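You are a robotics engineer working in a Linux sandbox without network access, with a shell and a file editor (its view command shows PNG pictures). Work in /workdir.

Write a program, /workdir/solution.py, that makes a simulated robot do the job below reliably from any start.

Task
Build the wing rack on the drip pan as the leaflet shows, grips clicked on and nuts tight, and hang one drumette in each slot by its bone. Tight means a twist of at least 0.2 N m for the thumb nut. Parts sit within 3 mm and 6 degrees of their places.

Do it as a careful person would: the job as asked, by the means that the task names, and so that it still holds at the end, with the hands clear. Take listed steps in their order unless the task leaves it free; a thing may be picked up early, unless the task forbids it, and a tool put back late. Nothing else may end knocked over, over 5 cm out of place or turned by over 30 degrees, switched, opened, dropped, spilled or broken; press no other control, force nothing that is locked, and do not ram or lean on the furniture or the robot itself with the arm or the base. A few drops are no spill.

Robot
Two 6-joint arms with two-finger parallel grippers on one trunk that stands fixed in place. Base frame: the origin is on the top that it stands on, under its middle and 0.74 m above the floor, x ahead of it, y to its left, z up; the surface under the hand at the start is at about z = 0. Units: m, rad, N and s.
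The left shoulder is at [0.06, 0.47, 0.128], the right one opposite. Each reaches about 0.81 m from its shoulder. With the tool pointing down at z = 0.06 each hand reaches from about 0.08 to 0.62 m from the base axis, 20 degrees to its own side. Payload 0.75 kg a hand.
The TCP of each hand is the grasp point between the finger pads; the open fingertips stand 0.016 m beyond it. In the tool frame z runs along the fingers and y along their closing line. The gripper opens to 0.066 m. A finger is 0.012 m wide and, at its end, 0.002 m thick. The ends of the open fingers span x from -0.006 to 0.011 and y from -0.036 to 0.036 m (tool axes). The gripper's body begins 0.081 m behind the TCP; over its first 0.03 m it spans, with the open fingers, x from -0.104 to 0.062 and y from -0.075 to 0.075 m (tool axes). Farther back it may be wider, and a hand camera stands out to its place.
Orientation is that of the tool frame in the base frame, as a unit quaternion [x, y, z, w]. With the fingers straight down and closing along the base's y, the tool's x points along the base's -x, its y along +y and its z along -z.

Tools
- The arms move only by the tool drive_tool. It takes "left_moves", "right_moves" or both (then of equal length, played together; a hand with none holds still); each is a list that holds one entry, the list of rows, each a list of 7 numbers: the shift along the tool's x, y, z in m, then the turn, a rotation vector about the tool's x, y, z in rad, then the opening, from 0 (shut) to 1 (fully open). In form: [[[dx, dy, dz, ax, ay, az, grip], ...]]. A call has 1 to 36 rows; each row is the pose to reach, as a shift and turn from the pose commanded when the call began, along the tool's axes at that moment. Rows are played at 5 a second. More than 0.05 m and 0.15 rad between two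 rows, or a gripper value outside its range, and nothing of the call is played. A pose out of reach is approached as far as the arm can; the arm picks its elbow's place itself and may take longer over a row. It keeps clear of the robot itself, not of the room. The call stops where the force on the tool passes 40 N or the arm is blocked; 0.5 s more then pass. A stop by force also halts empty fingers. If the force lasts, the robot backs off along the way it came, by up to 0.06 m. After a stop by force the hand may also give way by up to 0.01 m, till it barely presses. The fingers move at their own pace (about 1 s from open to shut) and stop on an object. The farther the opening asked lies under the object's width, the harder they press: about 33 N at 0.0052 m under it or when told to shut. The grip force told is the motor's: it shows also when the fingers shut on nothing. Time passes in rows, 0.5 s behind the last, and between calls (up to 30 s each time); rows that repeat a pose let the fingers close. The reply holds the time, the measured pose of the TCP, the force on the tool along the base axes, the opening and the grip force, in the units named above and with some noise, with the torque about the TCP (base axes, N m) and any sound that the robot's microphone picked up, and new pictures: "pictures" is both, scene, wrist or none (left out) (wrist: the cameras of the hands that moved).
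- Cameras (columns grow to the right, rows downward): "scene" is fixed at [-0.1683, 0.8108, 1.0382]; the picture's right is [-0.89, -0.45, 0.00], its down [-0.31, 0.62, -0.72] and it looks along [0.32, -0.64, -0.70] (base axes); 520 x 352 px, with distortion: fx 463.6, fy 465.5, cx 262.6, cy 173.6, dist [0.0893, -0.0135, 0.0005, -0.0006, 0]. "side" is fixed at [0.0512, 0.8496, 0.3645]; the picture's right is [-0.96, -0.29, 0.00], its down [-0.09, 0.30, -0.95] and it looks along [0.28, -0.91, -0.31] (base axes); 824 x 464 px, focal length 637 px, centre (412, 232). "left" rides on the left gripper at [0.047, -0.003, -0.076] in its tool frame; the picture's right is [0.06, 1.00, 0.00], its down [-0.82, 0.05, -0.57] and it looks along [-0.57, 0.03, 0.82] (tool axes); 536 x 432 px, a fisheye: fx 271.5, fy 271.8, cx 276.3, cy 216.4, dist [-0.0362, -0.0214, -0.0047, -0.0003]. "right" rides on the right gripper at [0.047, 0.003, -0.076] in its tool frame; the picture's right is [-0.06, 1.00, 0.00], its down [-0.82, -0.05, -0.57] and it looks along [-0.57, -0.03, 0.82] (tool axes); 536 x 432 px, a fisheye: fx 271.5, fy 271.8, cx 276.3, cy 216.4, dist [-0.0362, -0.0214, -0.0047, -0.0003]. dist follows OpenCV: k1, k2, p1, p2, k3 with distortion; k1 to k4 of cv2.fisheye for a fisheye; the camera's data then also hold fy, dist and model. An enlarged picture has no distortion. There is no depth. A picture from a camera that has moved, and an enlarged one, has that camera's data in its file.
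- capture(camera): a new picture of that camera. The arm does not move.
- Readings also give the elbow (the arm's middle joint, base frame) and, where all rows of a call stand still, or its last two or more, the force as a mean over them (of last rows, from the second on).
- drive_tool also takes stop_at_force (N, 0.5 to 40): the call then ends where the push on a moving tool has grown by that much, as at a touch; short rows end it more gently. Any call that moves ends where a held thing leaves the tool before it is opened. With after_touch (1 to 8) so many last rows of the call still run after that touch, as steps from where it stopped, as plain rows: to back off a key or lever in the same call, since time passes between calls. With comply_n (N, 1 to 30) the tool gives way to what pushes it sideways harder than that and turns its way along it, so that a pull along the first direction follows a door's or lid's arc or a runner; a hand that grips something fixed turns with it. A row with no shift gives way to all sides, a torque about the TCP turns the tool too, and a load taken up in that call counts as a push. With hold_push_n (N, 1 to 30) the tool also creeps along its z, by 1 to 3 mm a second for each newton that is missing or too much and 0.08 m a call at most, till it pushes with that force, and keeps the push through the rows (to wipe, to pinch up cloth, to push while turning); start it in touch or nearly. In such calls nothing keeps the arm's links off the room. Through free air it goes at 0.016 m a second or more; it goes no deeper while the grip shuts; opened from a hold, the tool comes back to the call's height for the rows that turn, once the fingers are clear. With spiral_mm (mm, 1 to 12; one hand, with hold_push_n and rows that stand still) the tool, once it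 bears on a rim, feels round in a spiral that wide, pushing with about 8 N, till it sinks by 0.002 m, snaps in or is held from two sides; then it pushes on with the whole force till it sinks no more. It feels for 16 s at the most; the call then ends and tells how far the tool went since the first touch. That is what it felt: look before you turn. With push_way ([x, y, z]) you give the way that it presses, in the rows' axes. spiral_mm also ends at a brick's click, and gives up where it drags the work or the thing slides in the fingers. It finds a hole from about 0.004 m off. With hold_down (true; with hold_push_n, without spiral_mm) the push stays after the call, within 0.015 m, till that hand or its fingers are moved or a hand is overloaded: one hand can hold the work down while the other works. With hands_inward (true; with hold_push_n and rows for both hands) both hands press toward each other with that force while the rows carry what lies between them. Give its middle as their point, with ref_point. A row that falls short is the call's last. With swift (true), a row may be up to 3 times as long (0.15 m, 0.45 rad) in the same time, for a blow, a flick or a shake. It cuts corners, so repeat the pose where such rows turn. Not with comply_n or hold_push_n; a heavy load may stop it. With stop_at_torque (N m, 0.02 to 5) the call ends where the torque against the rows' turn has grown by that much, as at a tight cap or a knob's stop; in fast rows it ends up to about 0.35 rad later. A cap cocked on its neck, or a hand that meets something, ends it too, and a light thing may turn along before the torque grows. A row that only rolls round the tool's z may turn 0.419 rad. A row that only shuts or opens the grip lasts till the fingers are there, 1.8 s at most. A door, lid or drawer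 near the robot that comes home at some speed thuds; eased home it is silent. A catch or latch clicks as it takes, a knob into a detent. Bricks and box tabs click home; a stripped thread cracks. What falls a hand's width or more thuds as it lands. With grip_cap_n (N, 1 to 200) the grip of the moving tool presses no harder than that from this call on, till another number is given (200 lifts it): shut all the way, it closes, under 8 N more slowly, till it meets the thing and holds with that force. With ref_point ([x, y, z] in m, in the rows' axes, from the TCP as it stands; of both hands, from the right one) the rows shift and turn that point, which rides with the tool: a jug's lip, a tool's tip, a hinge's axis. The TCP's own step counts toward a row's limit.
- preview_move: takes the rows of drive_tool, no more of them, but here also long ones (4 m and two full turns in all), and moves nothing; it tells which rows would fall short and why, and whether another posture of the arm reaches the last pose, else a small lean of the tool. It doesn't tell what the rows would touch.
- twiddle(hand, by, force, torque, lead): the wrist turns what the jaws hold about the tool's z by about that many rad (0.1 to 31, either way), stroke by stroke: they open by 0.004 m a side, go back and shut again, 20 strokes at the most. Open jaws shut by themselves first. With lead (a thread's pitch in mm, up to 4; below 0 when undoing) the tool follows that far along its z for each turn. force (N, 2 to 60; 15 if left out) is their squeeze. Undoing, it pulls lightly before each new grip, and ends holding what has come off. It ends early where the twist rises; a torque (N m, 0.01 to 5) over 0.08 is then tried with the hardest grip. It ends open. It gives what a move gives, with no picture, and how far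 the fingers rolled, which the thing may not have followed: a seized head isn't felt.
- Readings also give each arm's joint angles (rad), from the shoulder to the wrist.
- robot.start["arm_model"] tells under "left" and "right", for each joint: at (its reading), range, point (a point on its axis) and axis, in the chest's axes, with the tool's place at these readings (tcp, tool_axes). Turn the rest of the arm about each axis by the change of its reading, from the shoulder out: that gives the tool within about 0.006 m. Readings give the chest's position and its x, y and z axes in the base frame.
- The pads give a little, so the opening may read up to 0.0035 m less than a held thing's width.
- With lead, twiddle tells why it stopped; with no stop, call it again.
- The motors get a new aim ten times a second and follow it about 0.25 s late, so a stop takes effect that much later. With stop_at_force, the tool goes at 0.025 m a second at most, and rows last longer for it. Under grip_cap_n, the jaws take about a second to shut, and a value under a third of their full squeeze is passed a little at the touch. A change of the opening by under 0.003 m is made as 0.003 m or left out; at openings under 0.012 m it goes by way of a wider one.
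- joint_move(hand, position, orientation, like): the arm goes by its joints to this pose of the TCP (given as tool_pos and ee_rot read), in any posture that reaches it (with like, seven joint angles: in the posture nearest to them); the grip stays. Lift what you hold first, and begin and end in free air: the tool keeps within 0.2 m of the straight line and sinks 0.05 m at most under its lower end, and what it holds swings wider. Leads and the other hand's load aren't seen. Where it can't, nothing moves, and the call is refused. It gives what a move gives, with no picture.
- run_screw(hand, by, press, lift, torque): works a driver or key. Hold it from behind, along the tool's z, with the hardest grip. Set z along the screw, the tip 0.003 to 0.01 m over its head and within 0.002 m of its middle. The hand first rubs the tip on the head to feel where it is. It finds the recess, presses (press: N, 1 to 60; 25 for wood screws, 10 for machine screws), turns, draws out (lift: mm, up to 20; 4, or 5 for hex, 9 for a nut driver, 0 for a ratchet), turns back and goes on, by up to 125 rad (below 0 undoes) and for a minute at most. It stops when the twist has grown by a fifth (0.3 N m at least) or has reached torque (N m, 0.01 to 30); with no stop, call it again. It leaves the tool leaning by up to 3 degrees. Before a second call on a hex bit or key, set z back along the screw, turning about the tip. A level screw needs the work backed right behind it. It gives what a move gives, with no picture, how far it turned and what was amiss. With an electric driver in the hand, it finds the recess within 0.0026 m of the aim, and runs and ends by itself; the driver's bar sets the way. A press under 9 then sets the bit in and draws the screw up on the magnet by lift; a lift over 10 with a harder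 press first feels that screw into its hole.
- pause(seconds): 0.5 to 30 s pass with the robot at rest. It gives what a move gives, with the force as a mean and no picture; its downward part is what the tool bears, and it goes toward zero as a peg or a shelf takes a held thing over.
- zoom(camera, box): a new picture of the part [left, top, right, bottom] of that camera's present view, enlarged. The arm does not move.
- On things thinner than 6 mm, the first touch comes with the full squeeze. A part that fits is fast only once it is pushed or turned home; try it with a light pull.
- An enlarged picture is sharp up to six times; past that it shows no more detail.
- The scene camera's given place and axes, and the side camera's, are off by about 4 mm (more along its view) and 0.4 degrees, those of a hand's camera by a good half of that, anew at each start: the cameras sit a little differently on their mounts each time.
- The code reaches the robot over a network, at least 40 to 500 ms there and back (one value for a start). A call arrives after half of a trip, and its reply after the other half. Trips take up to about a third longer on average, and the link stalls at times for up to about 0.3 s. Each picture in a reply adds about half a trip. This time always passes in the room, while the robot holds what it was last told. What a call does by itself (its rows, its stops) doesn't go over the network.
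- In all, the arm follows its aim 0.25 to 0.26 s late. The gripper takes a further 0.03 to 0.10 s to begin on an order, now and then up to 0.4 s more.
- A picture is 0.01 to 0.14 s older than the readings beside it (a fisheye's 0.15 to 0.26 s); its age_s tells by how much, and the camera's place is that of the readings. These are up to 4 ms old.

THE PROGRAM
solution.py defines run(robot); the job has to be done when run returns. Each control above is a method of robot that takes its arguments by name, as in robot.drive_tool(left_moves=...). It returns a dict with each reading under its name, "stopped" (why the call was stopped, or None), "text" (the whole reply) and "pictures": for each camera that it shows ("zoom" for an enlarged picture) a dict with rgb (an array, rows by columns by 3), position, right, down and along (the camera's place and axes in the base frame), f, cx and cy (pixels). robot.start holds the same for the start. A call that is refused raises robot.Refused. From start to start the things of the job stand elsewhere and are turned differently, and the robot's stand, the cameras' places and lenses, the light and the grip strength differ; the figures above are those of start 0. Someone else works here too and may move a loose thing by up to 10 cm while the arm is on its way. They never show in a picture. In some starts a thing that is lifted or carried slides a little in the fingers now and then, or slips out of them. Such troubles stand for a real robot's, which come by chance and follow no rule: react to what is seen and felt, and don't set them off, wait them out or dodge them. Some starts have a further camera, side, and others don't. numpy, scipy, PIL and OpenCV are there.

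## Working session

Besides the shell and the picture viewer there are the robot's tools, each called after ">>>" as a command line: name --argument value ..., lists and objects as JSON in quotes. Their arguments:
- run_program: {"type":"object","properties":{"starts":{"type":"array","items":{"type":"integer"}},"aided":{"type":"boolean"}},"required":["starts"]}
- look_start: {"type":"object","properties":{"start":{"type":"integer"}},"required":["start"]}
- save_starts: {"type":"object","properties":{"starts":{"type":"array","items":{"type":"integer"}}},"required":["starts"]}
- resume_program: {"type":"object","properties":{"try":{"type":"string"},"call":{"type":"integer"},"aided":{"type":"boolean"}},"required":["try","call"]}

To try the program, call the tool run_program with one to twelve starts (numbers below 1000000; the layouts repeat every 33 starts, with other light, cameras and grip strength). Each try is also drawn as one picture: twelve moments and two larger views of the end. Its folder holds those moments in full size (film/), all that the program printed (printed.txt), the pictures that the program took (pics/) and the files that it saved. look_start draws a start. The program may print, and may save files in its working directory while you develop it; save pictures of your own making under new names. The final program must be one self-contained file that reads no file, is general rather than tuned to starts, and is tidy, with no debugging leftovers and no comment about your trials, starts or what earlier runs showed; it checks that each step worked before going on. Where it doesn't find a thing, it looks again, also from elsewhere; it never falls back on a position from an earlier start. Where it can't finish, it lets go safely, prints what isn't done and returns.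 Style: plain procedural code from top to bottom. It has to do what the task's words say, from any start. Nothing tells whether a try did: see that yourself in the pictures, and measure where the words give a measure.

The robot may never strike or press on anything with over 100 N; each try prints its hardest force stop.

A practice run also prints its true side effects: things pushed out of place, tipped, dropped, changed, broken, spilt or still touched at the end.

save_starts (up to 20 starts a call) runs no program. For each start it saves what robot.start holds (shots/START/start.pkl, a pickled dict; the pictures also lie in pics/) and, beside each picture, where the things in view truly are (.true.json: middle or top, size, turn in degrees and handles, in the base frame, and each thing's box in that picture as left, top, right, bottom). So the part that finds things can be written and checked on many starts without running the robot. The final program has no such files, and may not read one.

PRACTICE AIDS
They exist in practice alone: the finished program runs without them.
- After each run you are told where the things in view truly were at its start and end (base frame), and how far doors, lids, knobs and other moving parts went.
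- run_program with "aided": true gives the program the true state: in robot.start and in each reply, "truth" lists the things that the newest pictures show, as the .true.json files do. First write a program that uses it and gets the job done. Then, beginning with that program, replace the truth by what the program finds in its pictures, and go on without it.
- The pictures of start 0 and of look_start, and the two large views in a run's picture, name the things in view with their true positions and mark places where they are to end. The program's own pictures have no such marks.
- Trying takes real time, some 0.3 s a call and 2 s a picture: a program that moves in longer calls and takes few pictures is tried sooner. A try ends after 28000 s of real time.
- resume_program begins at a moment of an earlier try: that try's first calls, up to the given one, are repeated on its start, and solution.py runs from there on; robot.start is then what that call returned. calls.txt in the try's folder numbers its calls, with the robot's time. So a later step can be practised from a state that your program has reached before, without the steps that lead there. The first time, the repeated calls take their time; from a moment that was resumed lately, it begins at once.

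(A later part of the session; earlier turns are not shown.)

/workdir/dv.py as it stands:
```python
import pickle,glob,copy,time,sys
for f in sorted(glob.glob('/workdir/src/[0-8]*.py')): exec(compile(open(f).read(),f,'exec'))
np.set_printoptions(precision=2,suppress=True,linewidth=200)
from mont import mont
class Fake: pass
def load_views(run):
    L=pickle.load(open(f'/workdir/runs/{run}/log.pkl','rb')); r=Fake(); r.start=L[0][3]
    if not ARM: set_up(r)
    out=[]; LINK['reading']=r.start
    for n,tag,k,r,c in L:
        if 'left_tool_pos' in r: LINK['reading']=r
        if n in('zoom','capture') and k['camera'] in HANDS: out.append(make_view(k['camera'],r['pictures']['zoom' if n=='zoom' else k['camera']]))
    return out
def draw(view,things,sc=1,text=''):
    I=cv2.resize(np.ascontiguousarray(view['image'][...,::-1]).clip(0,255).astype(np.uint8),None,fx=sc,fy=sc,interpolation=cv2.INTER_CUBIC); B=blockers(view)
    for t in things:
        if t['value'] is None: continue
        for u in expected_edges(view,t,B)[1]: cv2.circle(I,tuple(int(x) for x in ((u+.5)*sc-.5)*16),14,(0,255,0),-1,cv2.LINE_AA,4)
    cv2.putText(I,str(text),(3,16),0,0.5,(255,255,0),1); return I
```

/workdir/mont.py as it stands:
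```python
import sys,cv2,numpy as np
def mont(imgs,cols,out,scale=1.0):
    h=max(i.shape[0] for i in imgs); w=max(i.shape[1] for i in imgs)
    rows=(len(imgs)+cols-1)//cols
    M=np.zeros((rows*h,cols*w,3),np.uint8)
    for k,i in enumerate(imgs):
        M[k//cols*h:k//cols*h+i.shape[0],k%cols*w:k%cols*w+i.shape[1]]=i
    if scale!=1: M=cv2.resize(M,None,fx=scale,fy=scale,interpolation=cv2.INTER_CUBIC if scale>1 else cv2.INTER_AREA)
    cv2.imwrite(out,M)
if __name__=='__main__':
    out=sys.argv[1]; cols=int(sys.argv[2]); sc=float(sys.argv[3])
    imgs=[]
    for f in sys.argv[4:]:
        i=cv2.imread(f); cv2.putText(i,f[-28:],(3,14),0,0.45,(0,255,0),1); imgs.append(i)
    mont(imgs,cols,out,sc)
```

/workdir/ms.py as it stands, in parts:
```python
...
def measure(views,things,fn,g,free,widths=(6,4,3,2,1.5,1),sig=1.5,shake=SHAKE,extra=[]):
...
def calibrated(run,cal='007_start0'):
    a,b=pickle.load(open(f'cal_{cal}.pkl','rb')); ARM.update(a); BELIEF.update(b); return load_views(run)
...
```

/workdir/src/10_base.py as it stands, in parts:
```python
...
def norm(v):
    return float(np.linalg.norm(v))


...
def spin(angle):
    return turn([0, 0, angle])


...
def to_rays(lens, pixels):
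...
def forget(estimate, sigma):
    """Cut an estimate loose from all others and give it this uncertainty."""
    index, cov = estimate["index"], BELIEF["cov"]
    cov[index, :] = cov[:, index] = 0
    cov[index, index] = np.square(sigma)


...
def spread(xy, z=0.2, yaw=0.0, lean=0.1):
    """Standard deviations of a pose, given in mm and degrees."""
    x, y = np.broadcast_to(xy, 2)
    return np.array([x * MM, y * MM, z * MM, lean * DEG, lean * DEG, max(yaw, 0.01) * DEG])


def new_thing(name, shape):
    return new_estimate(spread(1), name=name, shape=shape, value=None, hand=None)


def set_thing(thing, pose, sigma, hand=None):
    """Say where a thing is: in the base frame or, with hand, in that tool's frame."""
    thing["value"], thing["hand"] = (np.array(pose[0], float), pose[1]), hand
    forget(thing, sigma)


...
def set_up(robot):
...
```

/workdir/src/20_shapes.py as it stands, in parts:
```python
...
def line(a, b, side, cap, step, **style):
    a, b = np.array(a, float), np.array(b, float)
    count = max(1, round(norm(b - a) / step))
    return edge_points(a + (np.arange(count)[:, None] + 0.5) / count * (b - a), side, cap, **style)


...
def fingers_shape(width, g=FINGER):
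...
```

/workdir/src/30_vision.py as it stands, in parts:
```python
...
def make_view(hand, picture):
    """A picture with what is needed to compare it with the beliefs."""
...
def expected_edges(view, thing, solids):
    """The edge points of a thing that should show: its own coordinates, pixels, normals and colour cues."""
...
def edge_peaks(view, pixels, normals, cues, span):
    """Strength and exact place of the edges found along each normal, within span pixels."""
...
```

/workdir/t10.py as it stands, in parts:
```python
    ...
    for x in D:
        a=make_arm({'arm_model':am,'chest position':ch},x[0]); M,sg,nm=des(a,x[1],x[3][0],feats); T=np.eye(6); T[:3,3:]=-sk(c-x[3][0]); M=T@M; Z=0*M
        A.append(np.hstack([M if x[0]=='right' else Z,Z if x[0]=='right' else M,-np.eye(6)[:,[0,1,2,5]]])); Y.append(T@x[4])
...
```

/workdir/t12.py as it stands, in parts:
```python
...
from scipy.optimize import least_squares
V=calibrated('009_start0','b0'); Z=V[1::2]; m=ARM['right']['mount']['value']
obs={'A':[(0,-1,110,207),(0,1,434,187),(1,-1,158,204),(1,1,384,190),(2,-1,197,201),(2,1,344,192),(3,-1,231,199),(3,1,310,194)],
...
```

```bash
cd /workdir; cat > t13.py <<'E'
from ms import *
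V=calibrated('009_start0','b0'); F=ARM['right']['fingers']; Z=V[1::2]
g=dict(ax=8.05,az=15.6,bx=-1.8,bz=15.3,gap=0,t=1.2,s1=.15,s2=.65,s3=-.3)
set_thing(F,([0,.0013,0],np.eye(3)),spread((.01,1),.01,.01,.01),'right')
from scipy.optimize import least_squares
def resid(g,dy,w):
    F['value']=(np.array([0,dy*MM,0]),np.eye(3)); out=[]
    for v in Z[:4]:
        F['shape']=fingers_shape(v['opening']['right'],g); own,px,n,c=expected_edges(v,F,[])
        s,p=edge_peaks(v,px,n,c,20); k=(s*np.exp(-.5*(p/w)**2)); j=k.argmax(1); r=np.arange(len(j)); out.append((px+p[r,j][:,None]*n,n,k[r,j]))
    return out
def px(g,dy,v):
    F['value']=(np.array([0,dy*MM,0]),np.eye(3)); F['shape']=fingers_shape(v['opening']['right'],g); return expected_edges(v,F,[])[1]
keys=list(g); x=np.r_[list(g.values()),1.3]; x0=x.copy()
for w in(10,6,3,2,1):
    o=resid(dict(zip(keys,x)),x[-1],w)
    f=lambda x:np.concatenate([((px(dict(zip(keys,x)),x[-1],v)-t)*n).sum(1)*k**.5 for v,(t,n,k) in zip(Z,o)]+[(x-x0)*.3])
    r=f(x); J=np.array([(f(x+1e-6*e)-r)*1e6 for e in np.eye(len(x))]).T; x=x-np.linalg.lstsq(J,r,rcond=None)[0]; print(w,x,r.std())
I=[]
for v in Z[:4]: px(dict(zip(keys,x)),x[-1],v); I.append(draw(v,[F]))
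mont(I,2,'v/a.png')
E
python3 t13.py
```

```text
10 [ 7.8  17.04 -2.55 17.13  0.32  0.91  0.23  0.34 -0.07  1.17] 1.6062069417614555
6 [ 7.92 16.54 -2.37 16.69  0.2   1.2   0.21  0.42 -0.11  1.18] 0.6460823678484828
3 [ 7.92 16.58 -2.37 16.71  0.2   1.16  0.2   0.44 -0.11  1.17] 0.5019506755150449
2 [ 7.93 16.5  -2.32 16.64  0.18  1.23  0.2   0.44 -0.12  1.17] 0.4651844654302061
1 [ 7.97 16.28 -2.19 16.4   0.12  1.39  0.2   0.44 -0.12  1.18] 0.35545304153553237
```

View /workdir/v/a.png

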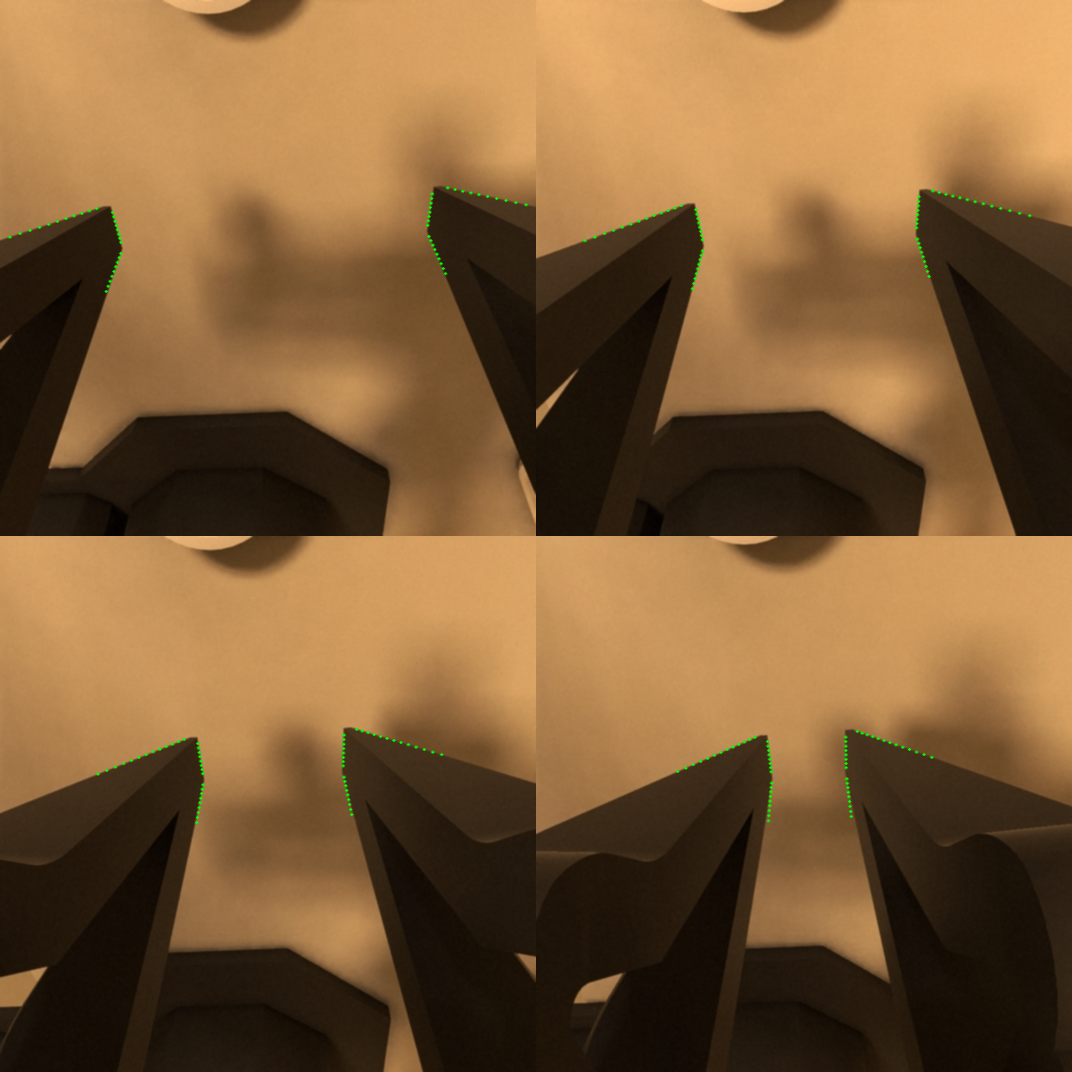

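```bash
cd /workdir; sed -i 's/^FINGER = .*/FINGER = dict(ax=8.0, az=16, bx=-2.1, bz=16, gap=0.08, t=1.5, s1=0.2, s2=0.44, s3=-0.12)/' src/20_shapes.py; cat > t14.py <<'E'
from ms import *
for s in '04':
    V=calibrated('007_start'+s,'b'+s)
    for h in HANDS:
        F=ARM[h]['fingers']; F['shape']=None; o=[]
        for v in [v for v in V if v['hand']==h][:12]:
            set_thing(F,([0,0,0],np.eye(3)),spread(1.5,1.5,.01,.01),h); forget(ARM[h]['mount'],[1e-6]*6); sh=fit([v],[F],0); o.append(np.r_[F['value'][0]*1000,sh])
        print(s,h,np.median(o,0),np.std(o,0))
o={h:[] for h in HANDS}
for s in range(33):
    r=Fake(); r.start=pickle.load(open(f'shots/{s}/start.pkl','rb')); set_up(r)
    for h in HANDS:
        F=ARM[h]['fingers']; forget(F,spread(3,3,.01,.01)); forget(ARM[h]['mount'],[1e-6]*6); sh=fit([make_view(h,r.start['pictures'][h])],[F],0); o[h].append(np.r_[F['value'][0]*1000,sh])
for h in HANDS: print(h,np.mean(o[h],0),np.std(o[h],0),np.min(o[h],0),o[h][0],o[h][4])
E
python3 t14.py
```

```text
0 left [0.89 0.46 1.44 0.78] [0.03 0.03 0.06 0.07]
0 right [0.1  1.04 0.13 0.78] [0.02 0.02 0.04 0.07]
4 left [0.47 0.48 0.5  0.77] [0.03 0.02 0.05 0.06]
4 right [-0.34  0.54  0.42  0.75] [0.04 0.04 0.15 0.06]
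left [ 0.76 -0.42  1.21  0.78] [1.82 1.29 2.76 0.04] [-1.8  -2.91 -4.97  0.69] [-1.8   0.33  3.79  0.8 ] [ 1.84  0.13 -1.58  0.81]
right [ 0.44 -0.04 -0.21  0.78] [2.06 1.24 2.05 0.05] [-3.55 -2.27 -4.46  0.64] [ 0.24  0.92 -0.98  0.82] [-2.29 -0.01 -1.03  0.84]
```

```bash
cd /workdir; cat > t9.py <<'E'
from ms import *
V=calibrated('006_start0','b0'); I=[]
def thing(n,sh,p,yaw,sg):
    t=new_thing(n,sh); set_thing(t,(np.array(p)*MM,spin(yaw*DEG)),sg); return t
def onplane(v,uv,z):
    c,R=eye(v); d=R@to_rays(v['lens'],uv); return (c+d*(z*MM-c[2])/d[2])*1000
def go(name,fn,g,ps,ids,show,free=None,z=0.2,sc=1,**k):
    T=[thing(name,fn(g),p,y,spread(3,z,3)) for p,y in ps]; vs=[V[i] for i in ids]
    for t in T: print(fit(vs,[t],0)); forget(t,spread(2,z,2))
    g=measure(vs,T,fn,g,free or list(g),**k); I.extend(draw(V[i],T,sc,text=i) for i in show); return g
if __name__=='__main__':
  go('grip',grip,dict(x=32,y=9.3,c=2.5,h=17,r=2,bx=31,by=9,bh=12),[([332,-202.8,8],-3),([334,-263,8],-3)],[12,16,18,19,28],[16,18,28])
  go('cup',cup,dict(r=22.5,ri=19.5,h=28,f=2),[([89,-151,0],0)],[34,36],[],['r','ri'],z=2)
  go('post',post,dict(a=8,h=107,r=3,t=124,c=1.5,rt=2,o=12,oh=21),[([411,-236,8],-3),([499,-241,8],-3)],[21,22,23,25,26,28,29],[],['a','h','r','t','rt'])
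  go('nut',nut,dict(r=13,h=16,b=4,ri=3.2),[([465,-185,8],0)],[20,22,24,26,27,29],[])
  go('plate',plate,dict(x=149,y=51,yi=21,p=38,s=5.7,cx=4,cy=7,t=3,r=4,hx=136,rx=55,ry=2,rh=20),[([316,145,20],0)],[37,39,41,43,44,45,46,47,48,49,50],[44,45,47,48,50,39],sig=2)
  mont(I,3,'v/a.png')
E
python3 t9.py
```

```text
[0.58]
[0.5]
share 0.7 x=32.86(0.11) y=8.91(0.06) c=3.01(0.16) h=17.45(0.84) r=2.40(1.14) bx=30.93(0.06) by=9.19(0.02) bh=12.79(0.08)
   grip [ 333.61 -203.7     7.94] [-0.1   0.06 -2.55]
   grip [ 331.12 -263.48    8.09] [-0.08 -0.01 -2.42]
[0.63]
share 0.69 r=22.43(0.13) ri=19.55(0.11)
   cup [  88.38 -152.04   -1.79] [-0.01 -0.02 -0.  ]
[0.35]
[0.48]
share 0.54 a=8.03(0.03) h=104.57(0.33) r=3.02(0.03) t=123.15(0.34) rt=2.12(0.03)
   post [ 410.38 -236.73    7.92] [-0.44 -0.22 -3.14]
   post [ 497.4  -241.85    7.93] [-0.03 -0.   -3.44]
[0.51]
share 0.61 r=12.98(0.07) h=15.60(0.83) b=3.77(0.88) ri=3.12(0.05)
   nut [ 463.79 -185.99    8.  ] [-0.06 -0.01 -0.01]
[0.29]
share 0.61 x=149.20(0.28) y=51.07(0.10) yi=23.98(0.05) p=42.14(0.08) s=5.86(0.02) cx=5.16(0.08) cy=6.90(0.10) t=2.72(0.43) r=3.95(0.03) hx=136.63(0.26) rx=59.28(0.17) ry=2.39(0.03) rh=15.88(0.41)
   plate [314.05 146.75  19.96] [-0.2  -0.15 -0.01]
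```

View /workdir/v/a.png

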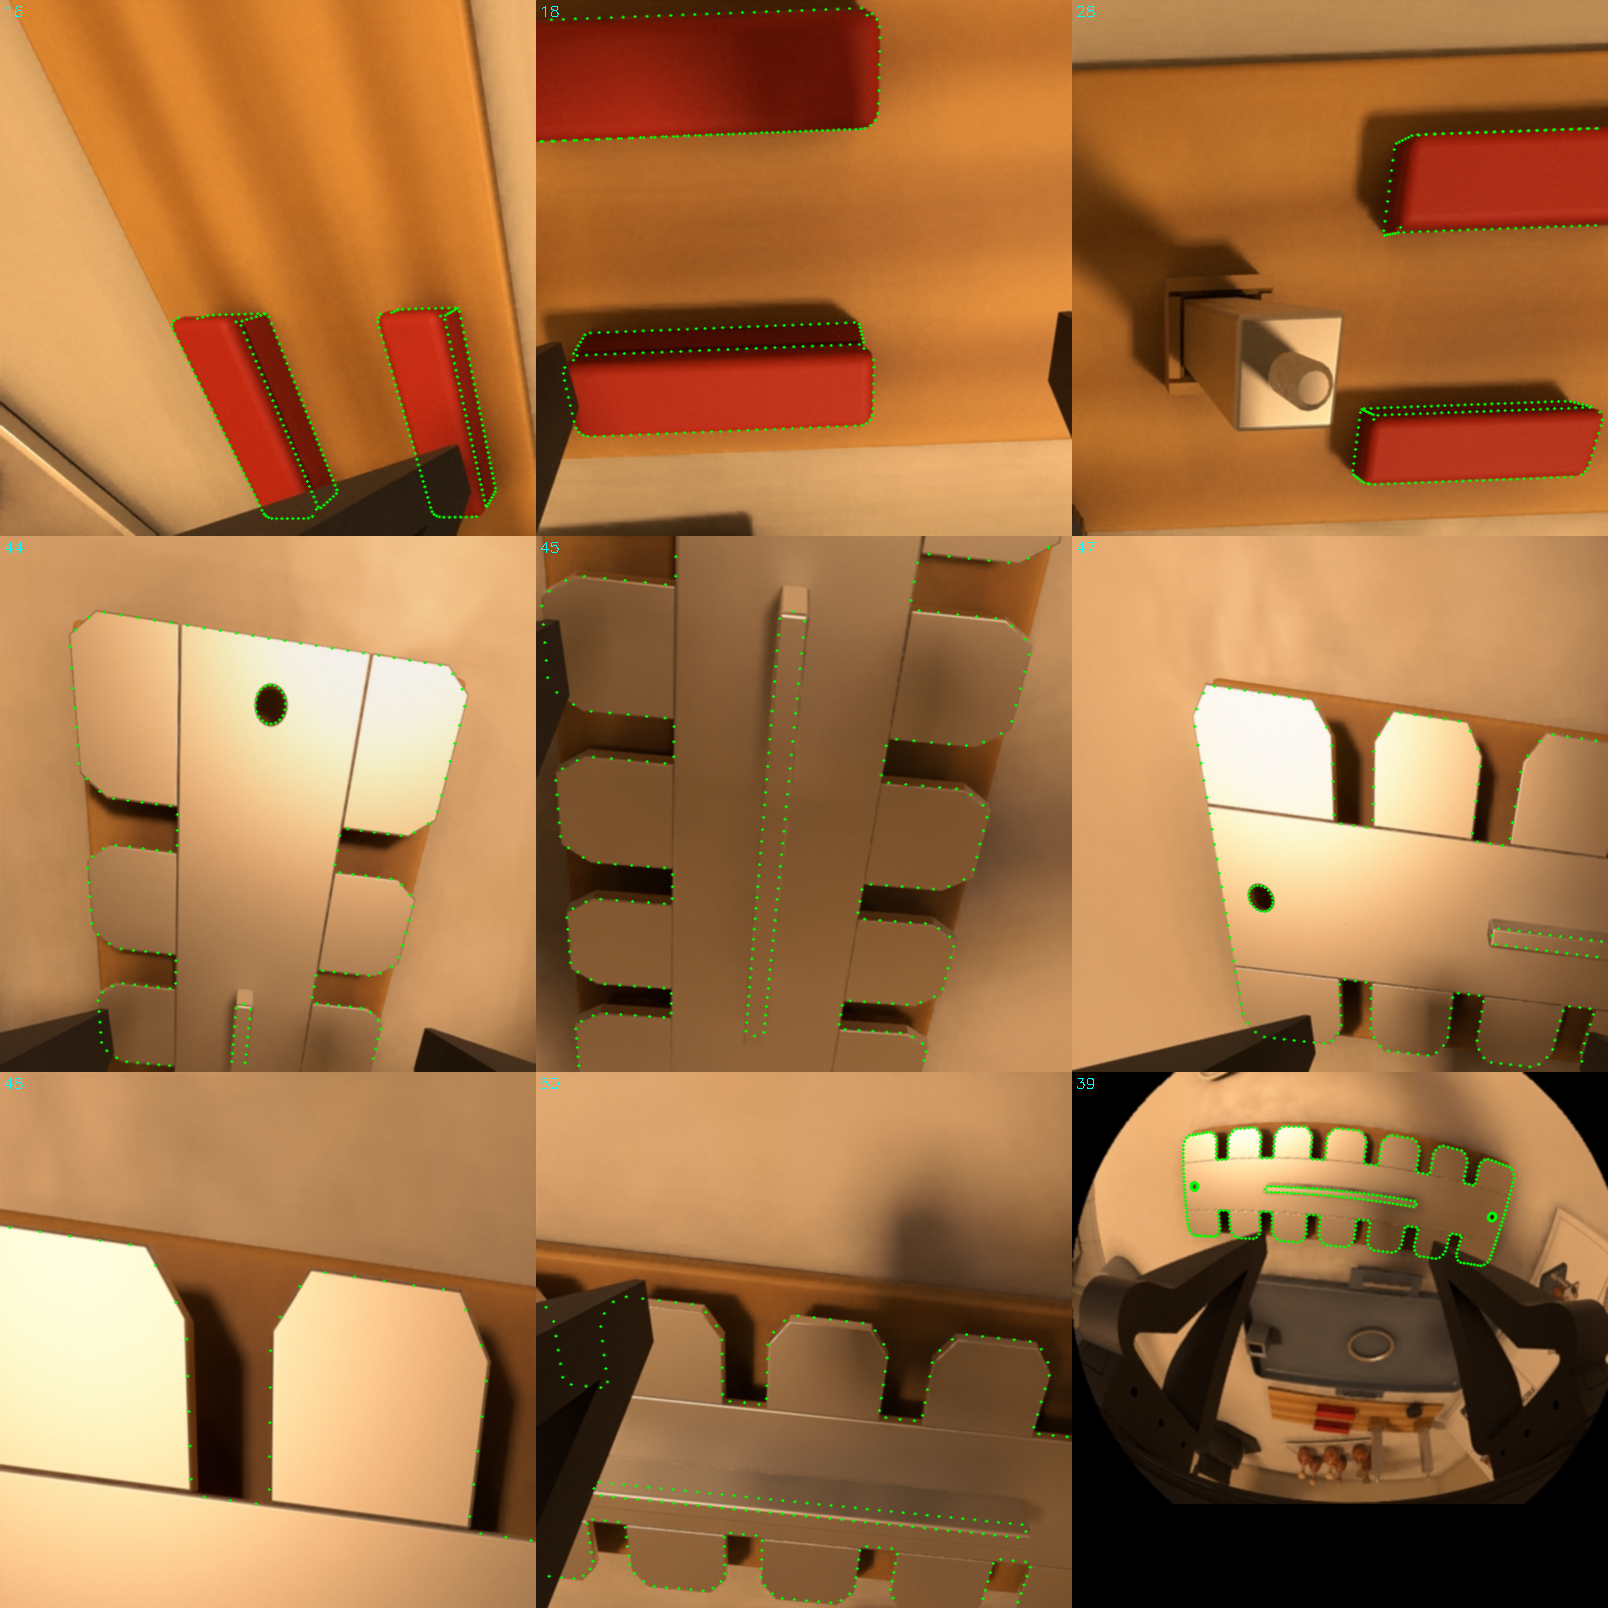

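```bash
cd /workdir; ls runs/003_start0/pics | head -40; cat > t15.py <<'E'
import json,glob,cv2,numpy as np
from mont import mont
def ortho(name,c,W,H,s=8):
    I=cv2.imread(f'runs/003_start0/{name}.png')
    for f in sorted(glob.glob('runs/003_start0/pics/*zoom*.png')):
        J=cv2.imread(f)
        if J.shape==I.shape and np.abs(J.astype(int)-I).mean()<1: break
    j=json.load(open(f[:-4]+'.json')); t=np.array(j['position']); R=np.c_[j['right'],j['down'],j['along']]
    d=np.array(c)-t; e=np.array([d[1],-d[0],0]); e/=np.linalg.norm(e); print(name,'elev',np.degrees(np.arctan2(-d[2]-.05,np.hypot(*d[:2]))))
    u,z=np.meshgrid((np.arange(W*s)/s-W/2)/1000,(H-10-np.arange(H*s)/s)/1000)
    X=(np.array(c)+u[...,None]*e+z[...,None]*[0,0,1]-t)@R
    O=cv2.remap(I,(j['f']*X[...,0]/X[...,2]+j['cx']).astype('f'),(j['f']*X[...,1]/X[...,2]+j['cy']).astype('f'),cv2.INTER_CUBIC)
    for k in range(0,H-10,10): cv2.line(O,(0,(H-10-k)*s),(20,(H-10-k)*s),(0,255,0)); cv2.putText(O,str(k),(22,(H-10-k)*s+4),0,.4,(0,255,0))
    return O
mont([ortho('z_dr',[.256,.374,.005],60,140),ortho('z_board',[.346,-.4,.005],60,140),ortho('z_board',[.416,-.235,.008],60,140),ortho('z_board',[.469,-.185,.008],60,140)],4,'v/a.png')
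E
python3 t15.py
```

```text
000_left.json
000_left.png
000_right.json
000_right.png
000_scene.json
000_scene.png
000_side.json
000_side.png
001_zoom.json
001_zoom.png
002_zoom.json
002_zoom.png
003_zoom.json
003_zoom.png
004_zoom.json
004_zoom.png
005_zoom.json
005_zoom.png
006_zoom.json
006_zoom.png
007_zoom.json
007_zoom.png
008_zoom.json
008_zoom.png
009_zoom.json
009_zoom.png
010_zoom.json
010_zoom.png
011_zoom.json
011_zoom.png
z_dr elev 30.866638383581886
z_board elev 13.553242926334903
z_board elev 14.994587034585468
z_board elev 15.360106932552007
```

View /workdir/v/a.png

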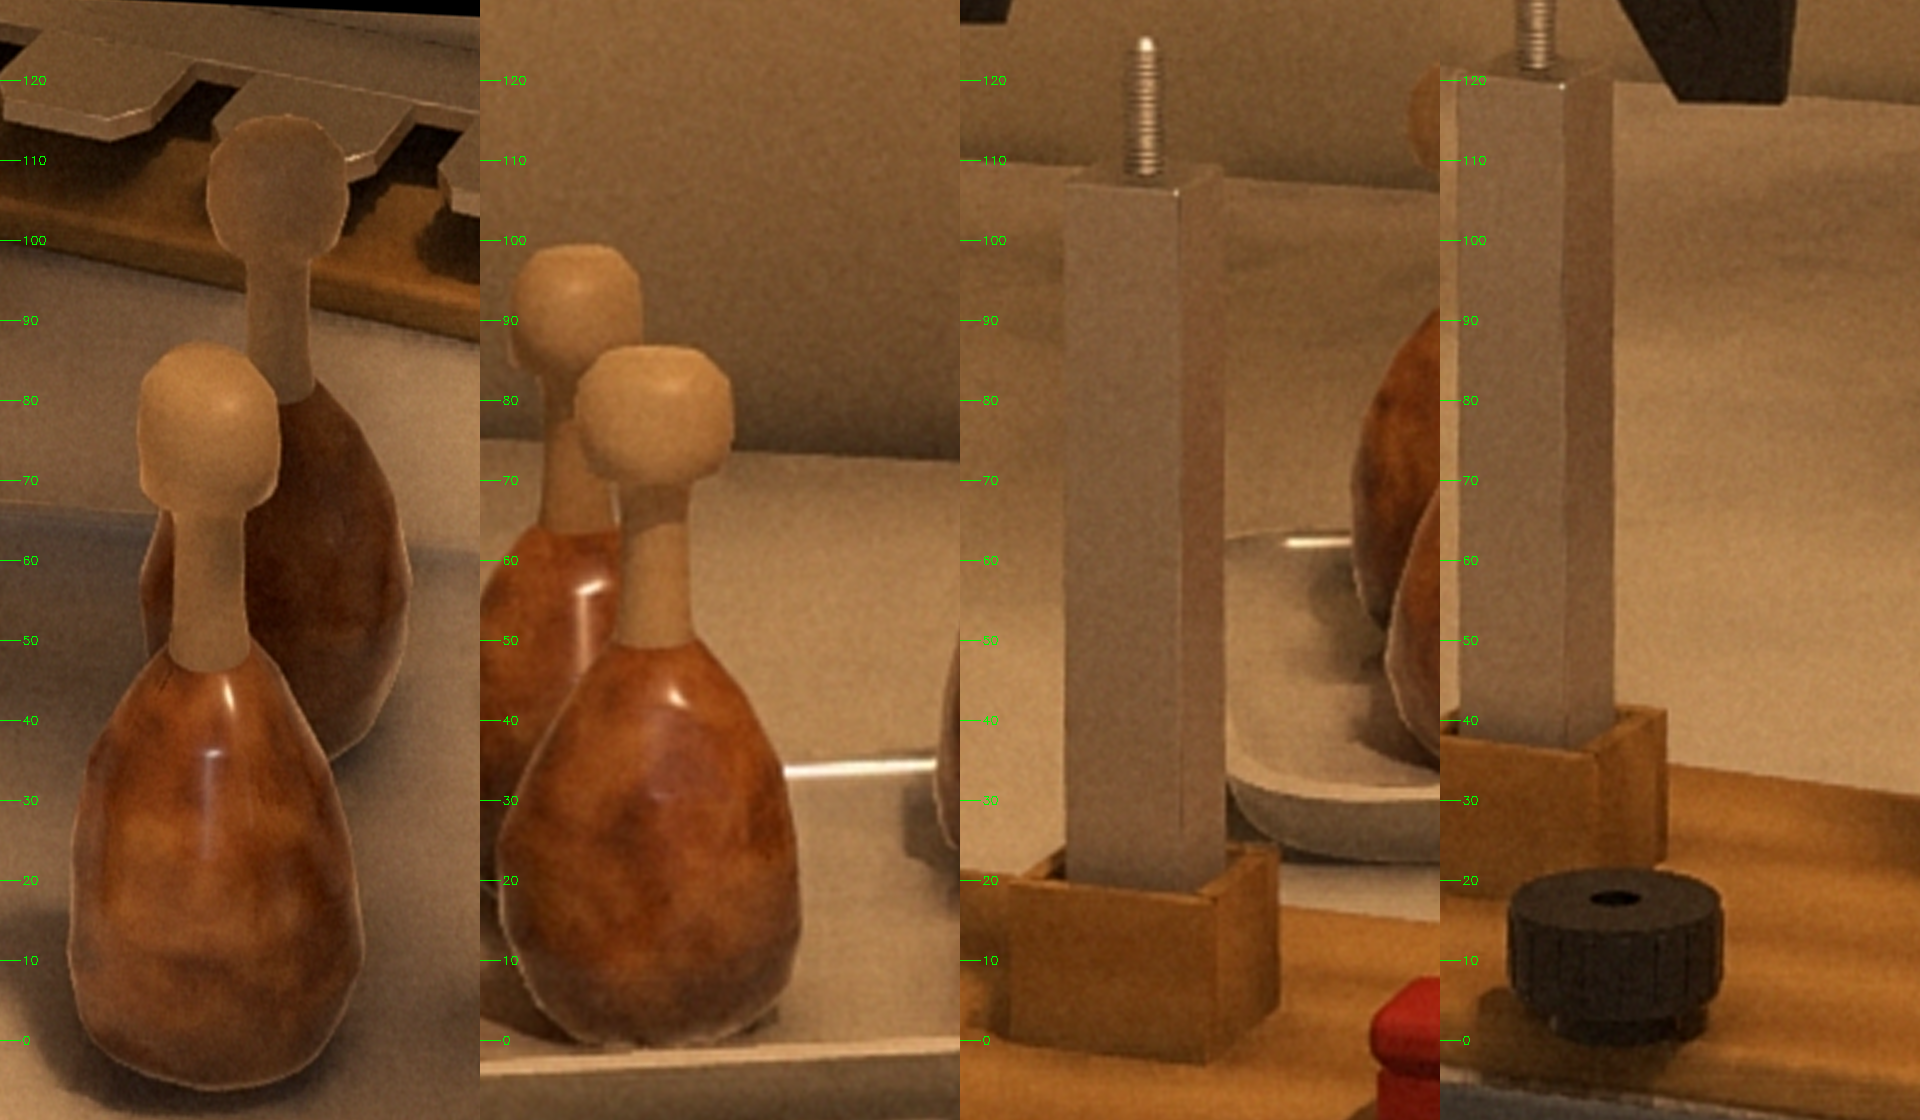

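```bash
cd /workdir; python3 - <<'E'
import json,glob,numpy as np
for s in range(33):
    T={}
    for f in glob.glob(f'shots/{s}/pics/*.true.json'):
        j=json.load(open(f)); j=j if isinstance(j,list) else j.get('things',j)
        for t in j: T[(t['name'],tuple(t.get('middle',t.get('top'))))]=t
    g=lambda n:sorted((np.array(k[1][:2])*1000).round().astype(int).tolist()+[int(v.get('turn',v.get('turn_deg',0)) or 0)] for k,v in T.items() if n in k[0])
    D=np.array(g('drum')); L=D[D[:,1]>0]; R=D[D[:,1]<0]
    print(s,'pan',*g('pan'),'cup',*[c[:2] for c in g('cup')],'posts',*g('post'),'plate',*g('plate'),'L',L[:,:2].min(0),L[:,:2].max(0),'R',R[:,:2].min(0),R[:,:2].max(0))
print(t)
E
```

```text
Traceback (most recent call last):
  File "<stdin>", line 6, in <module>
TypeError: 'NoneType' object is not iterable
```

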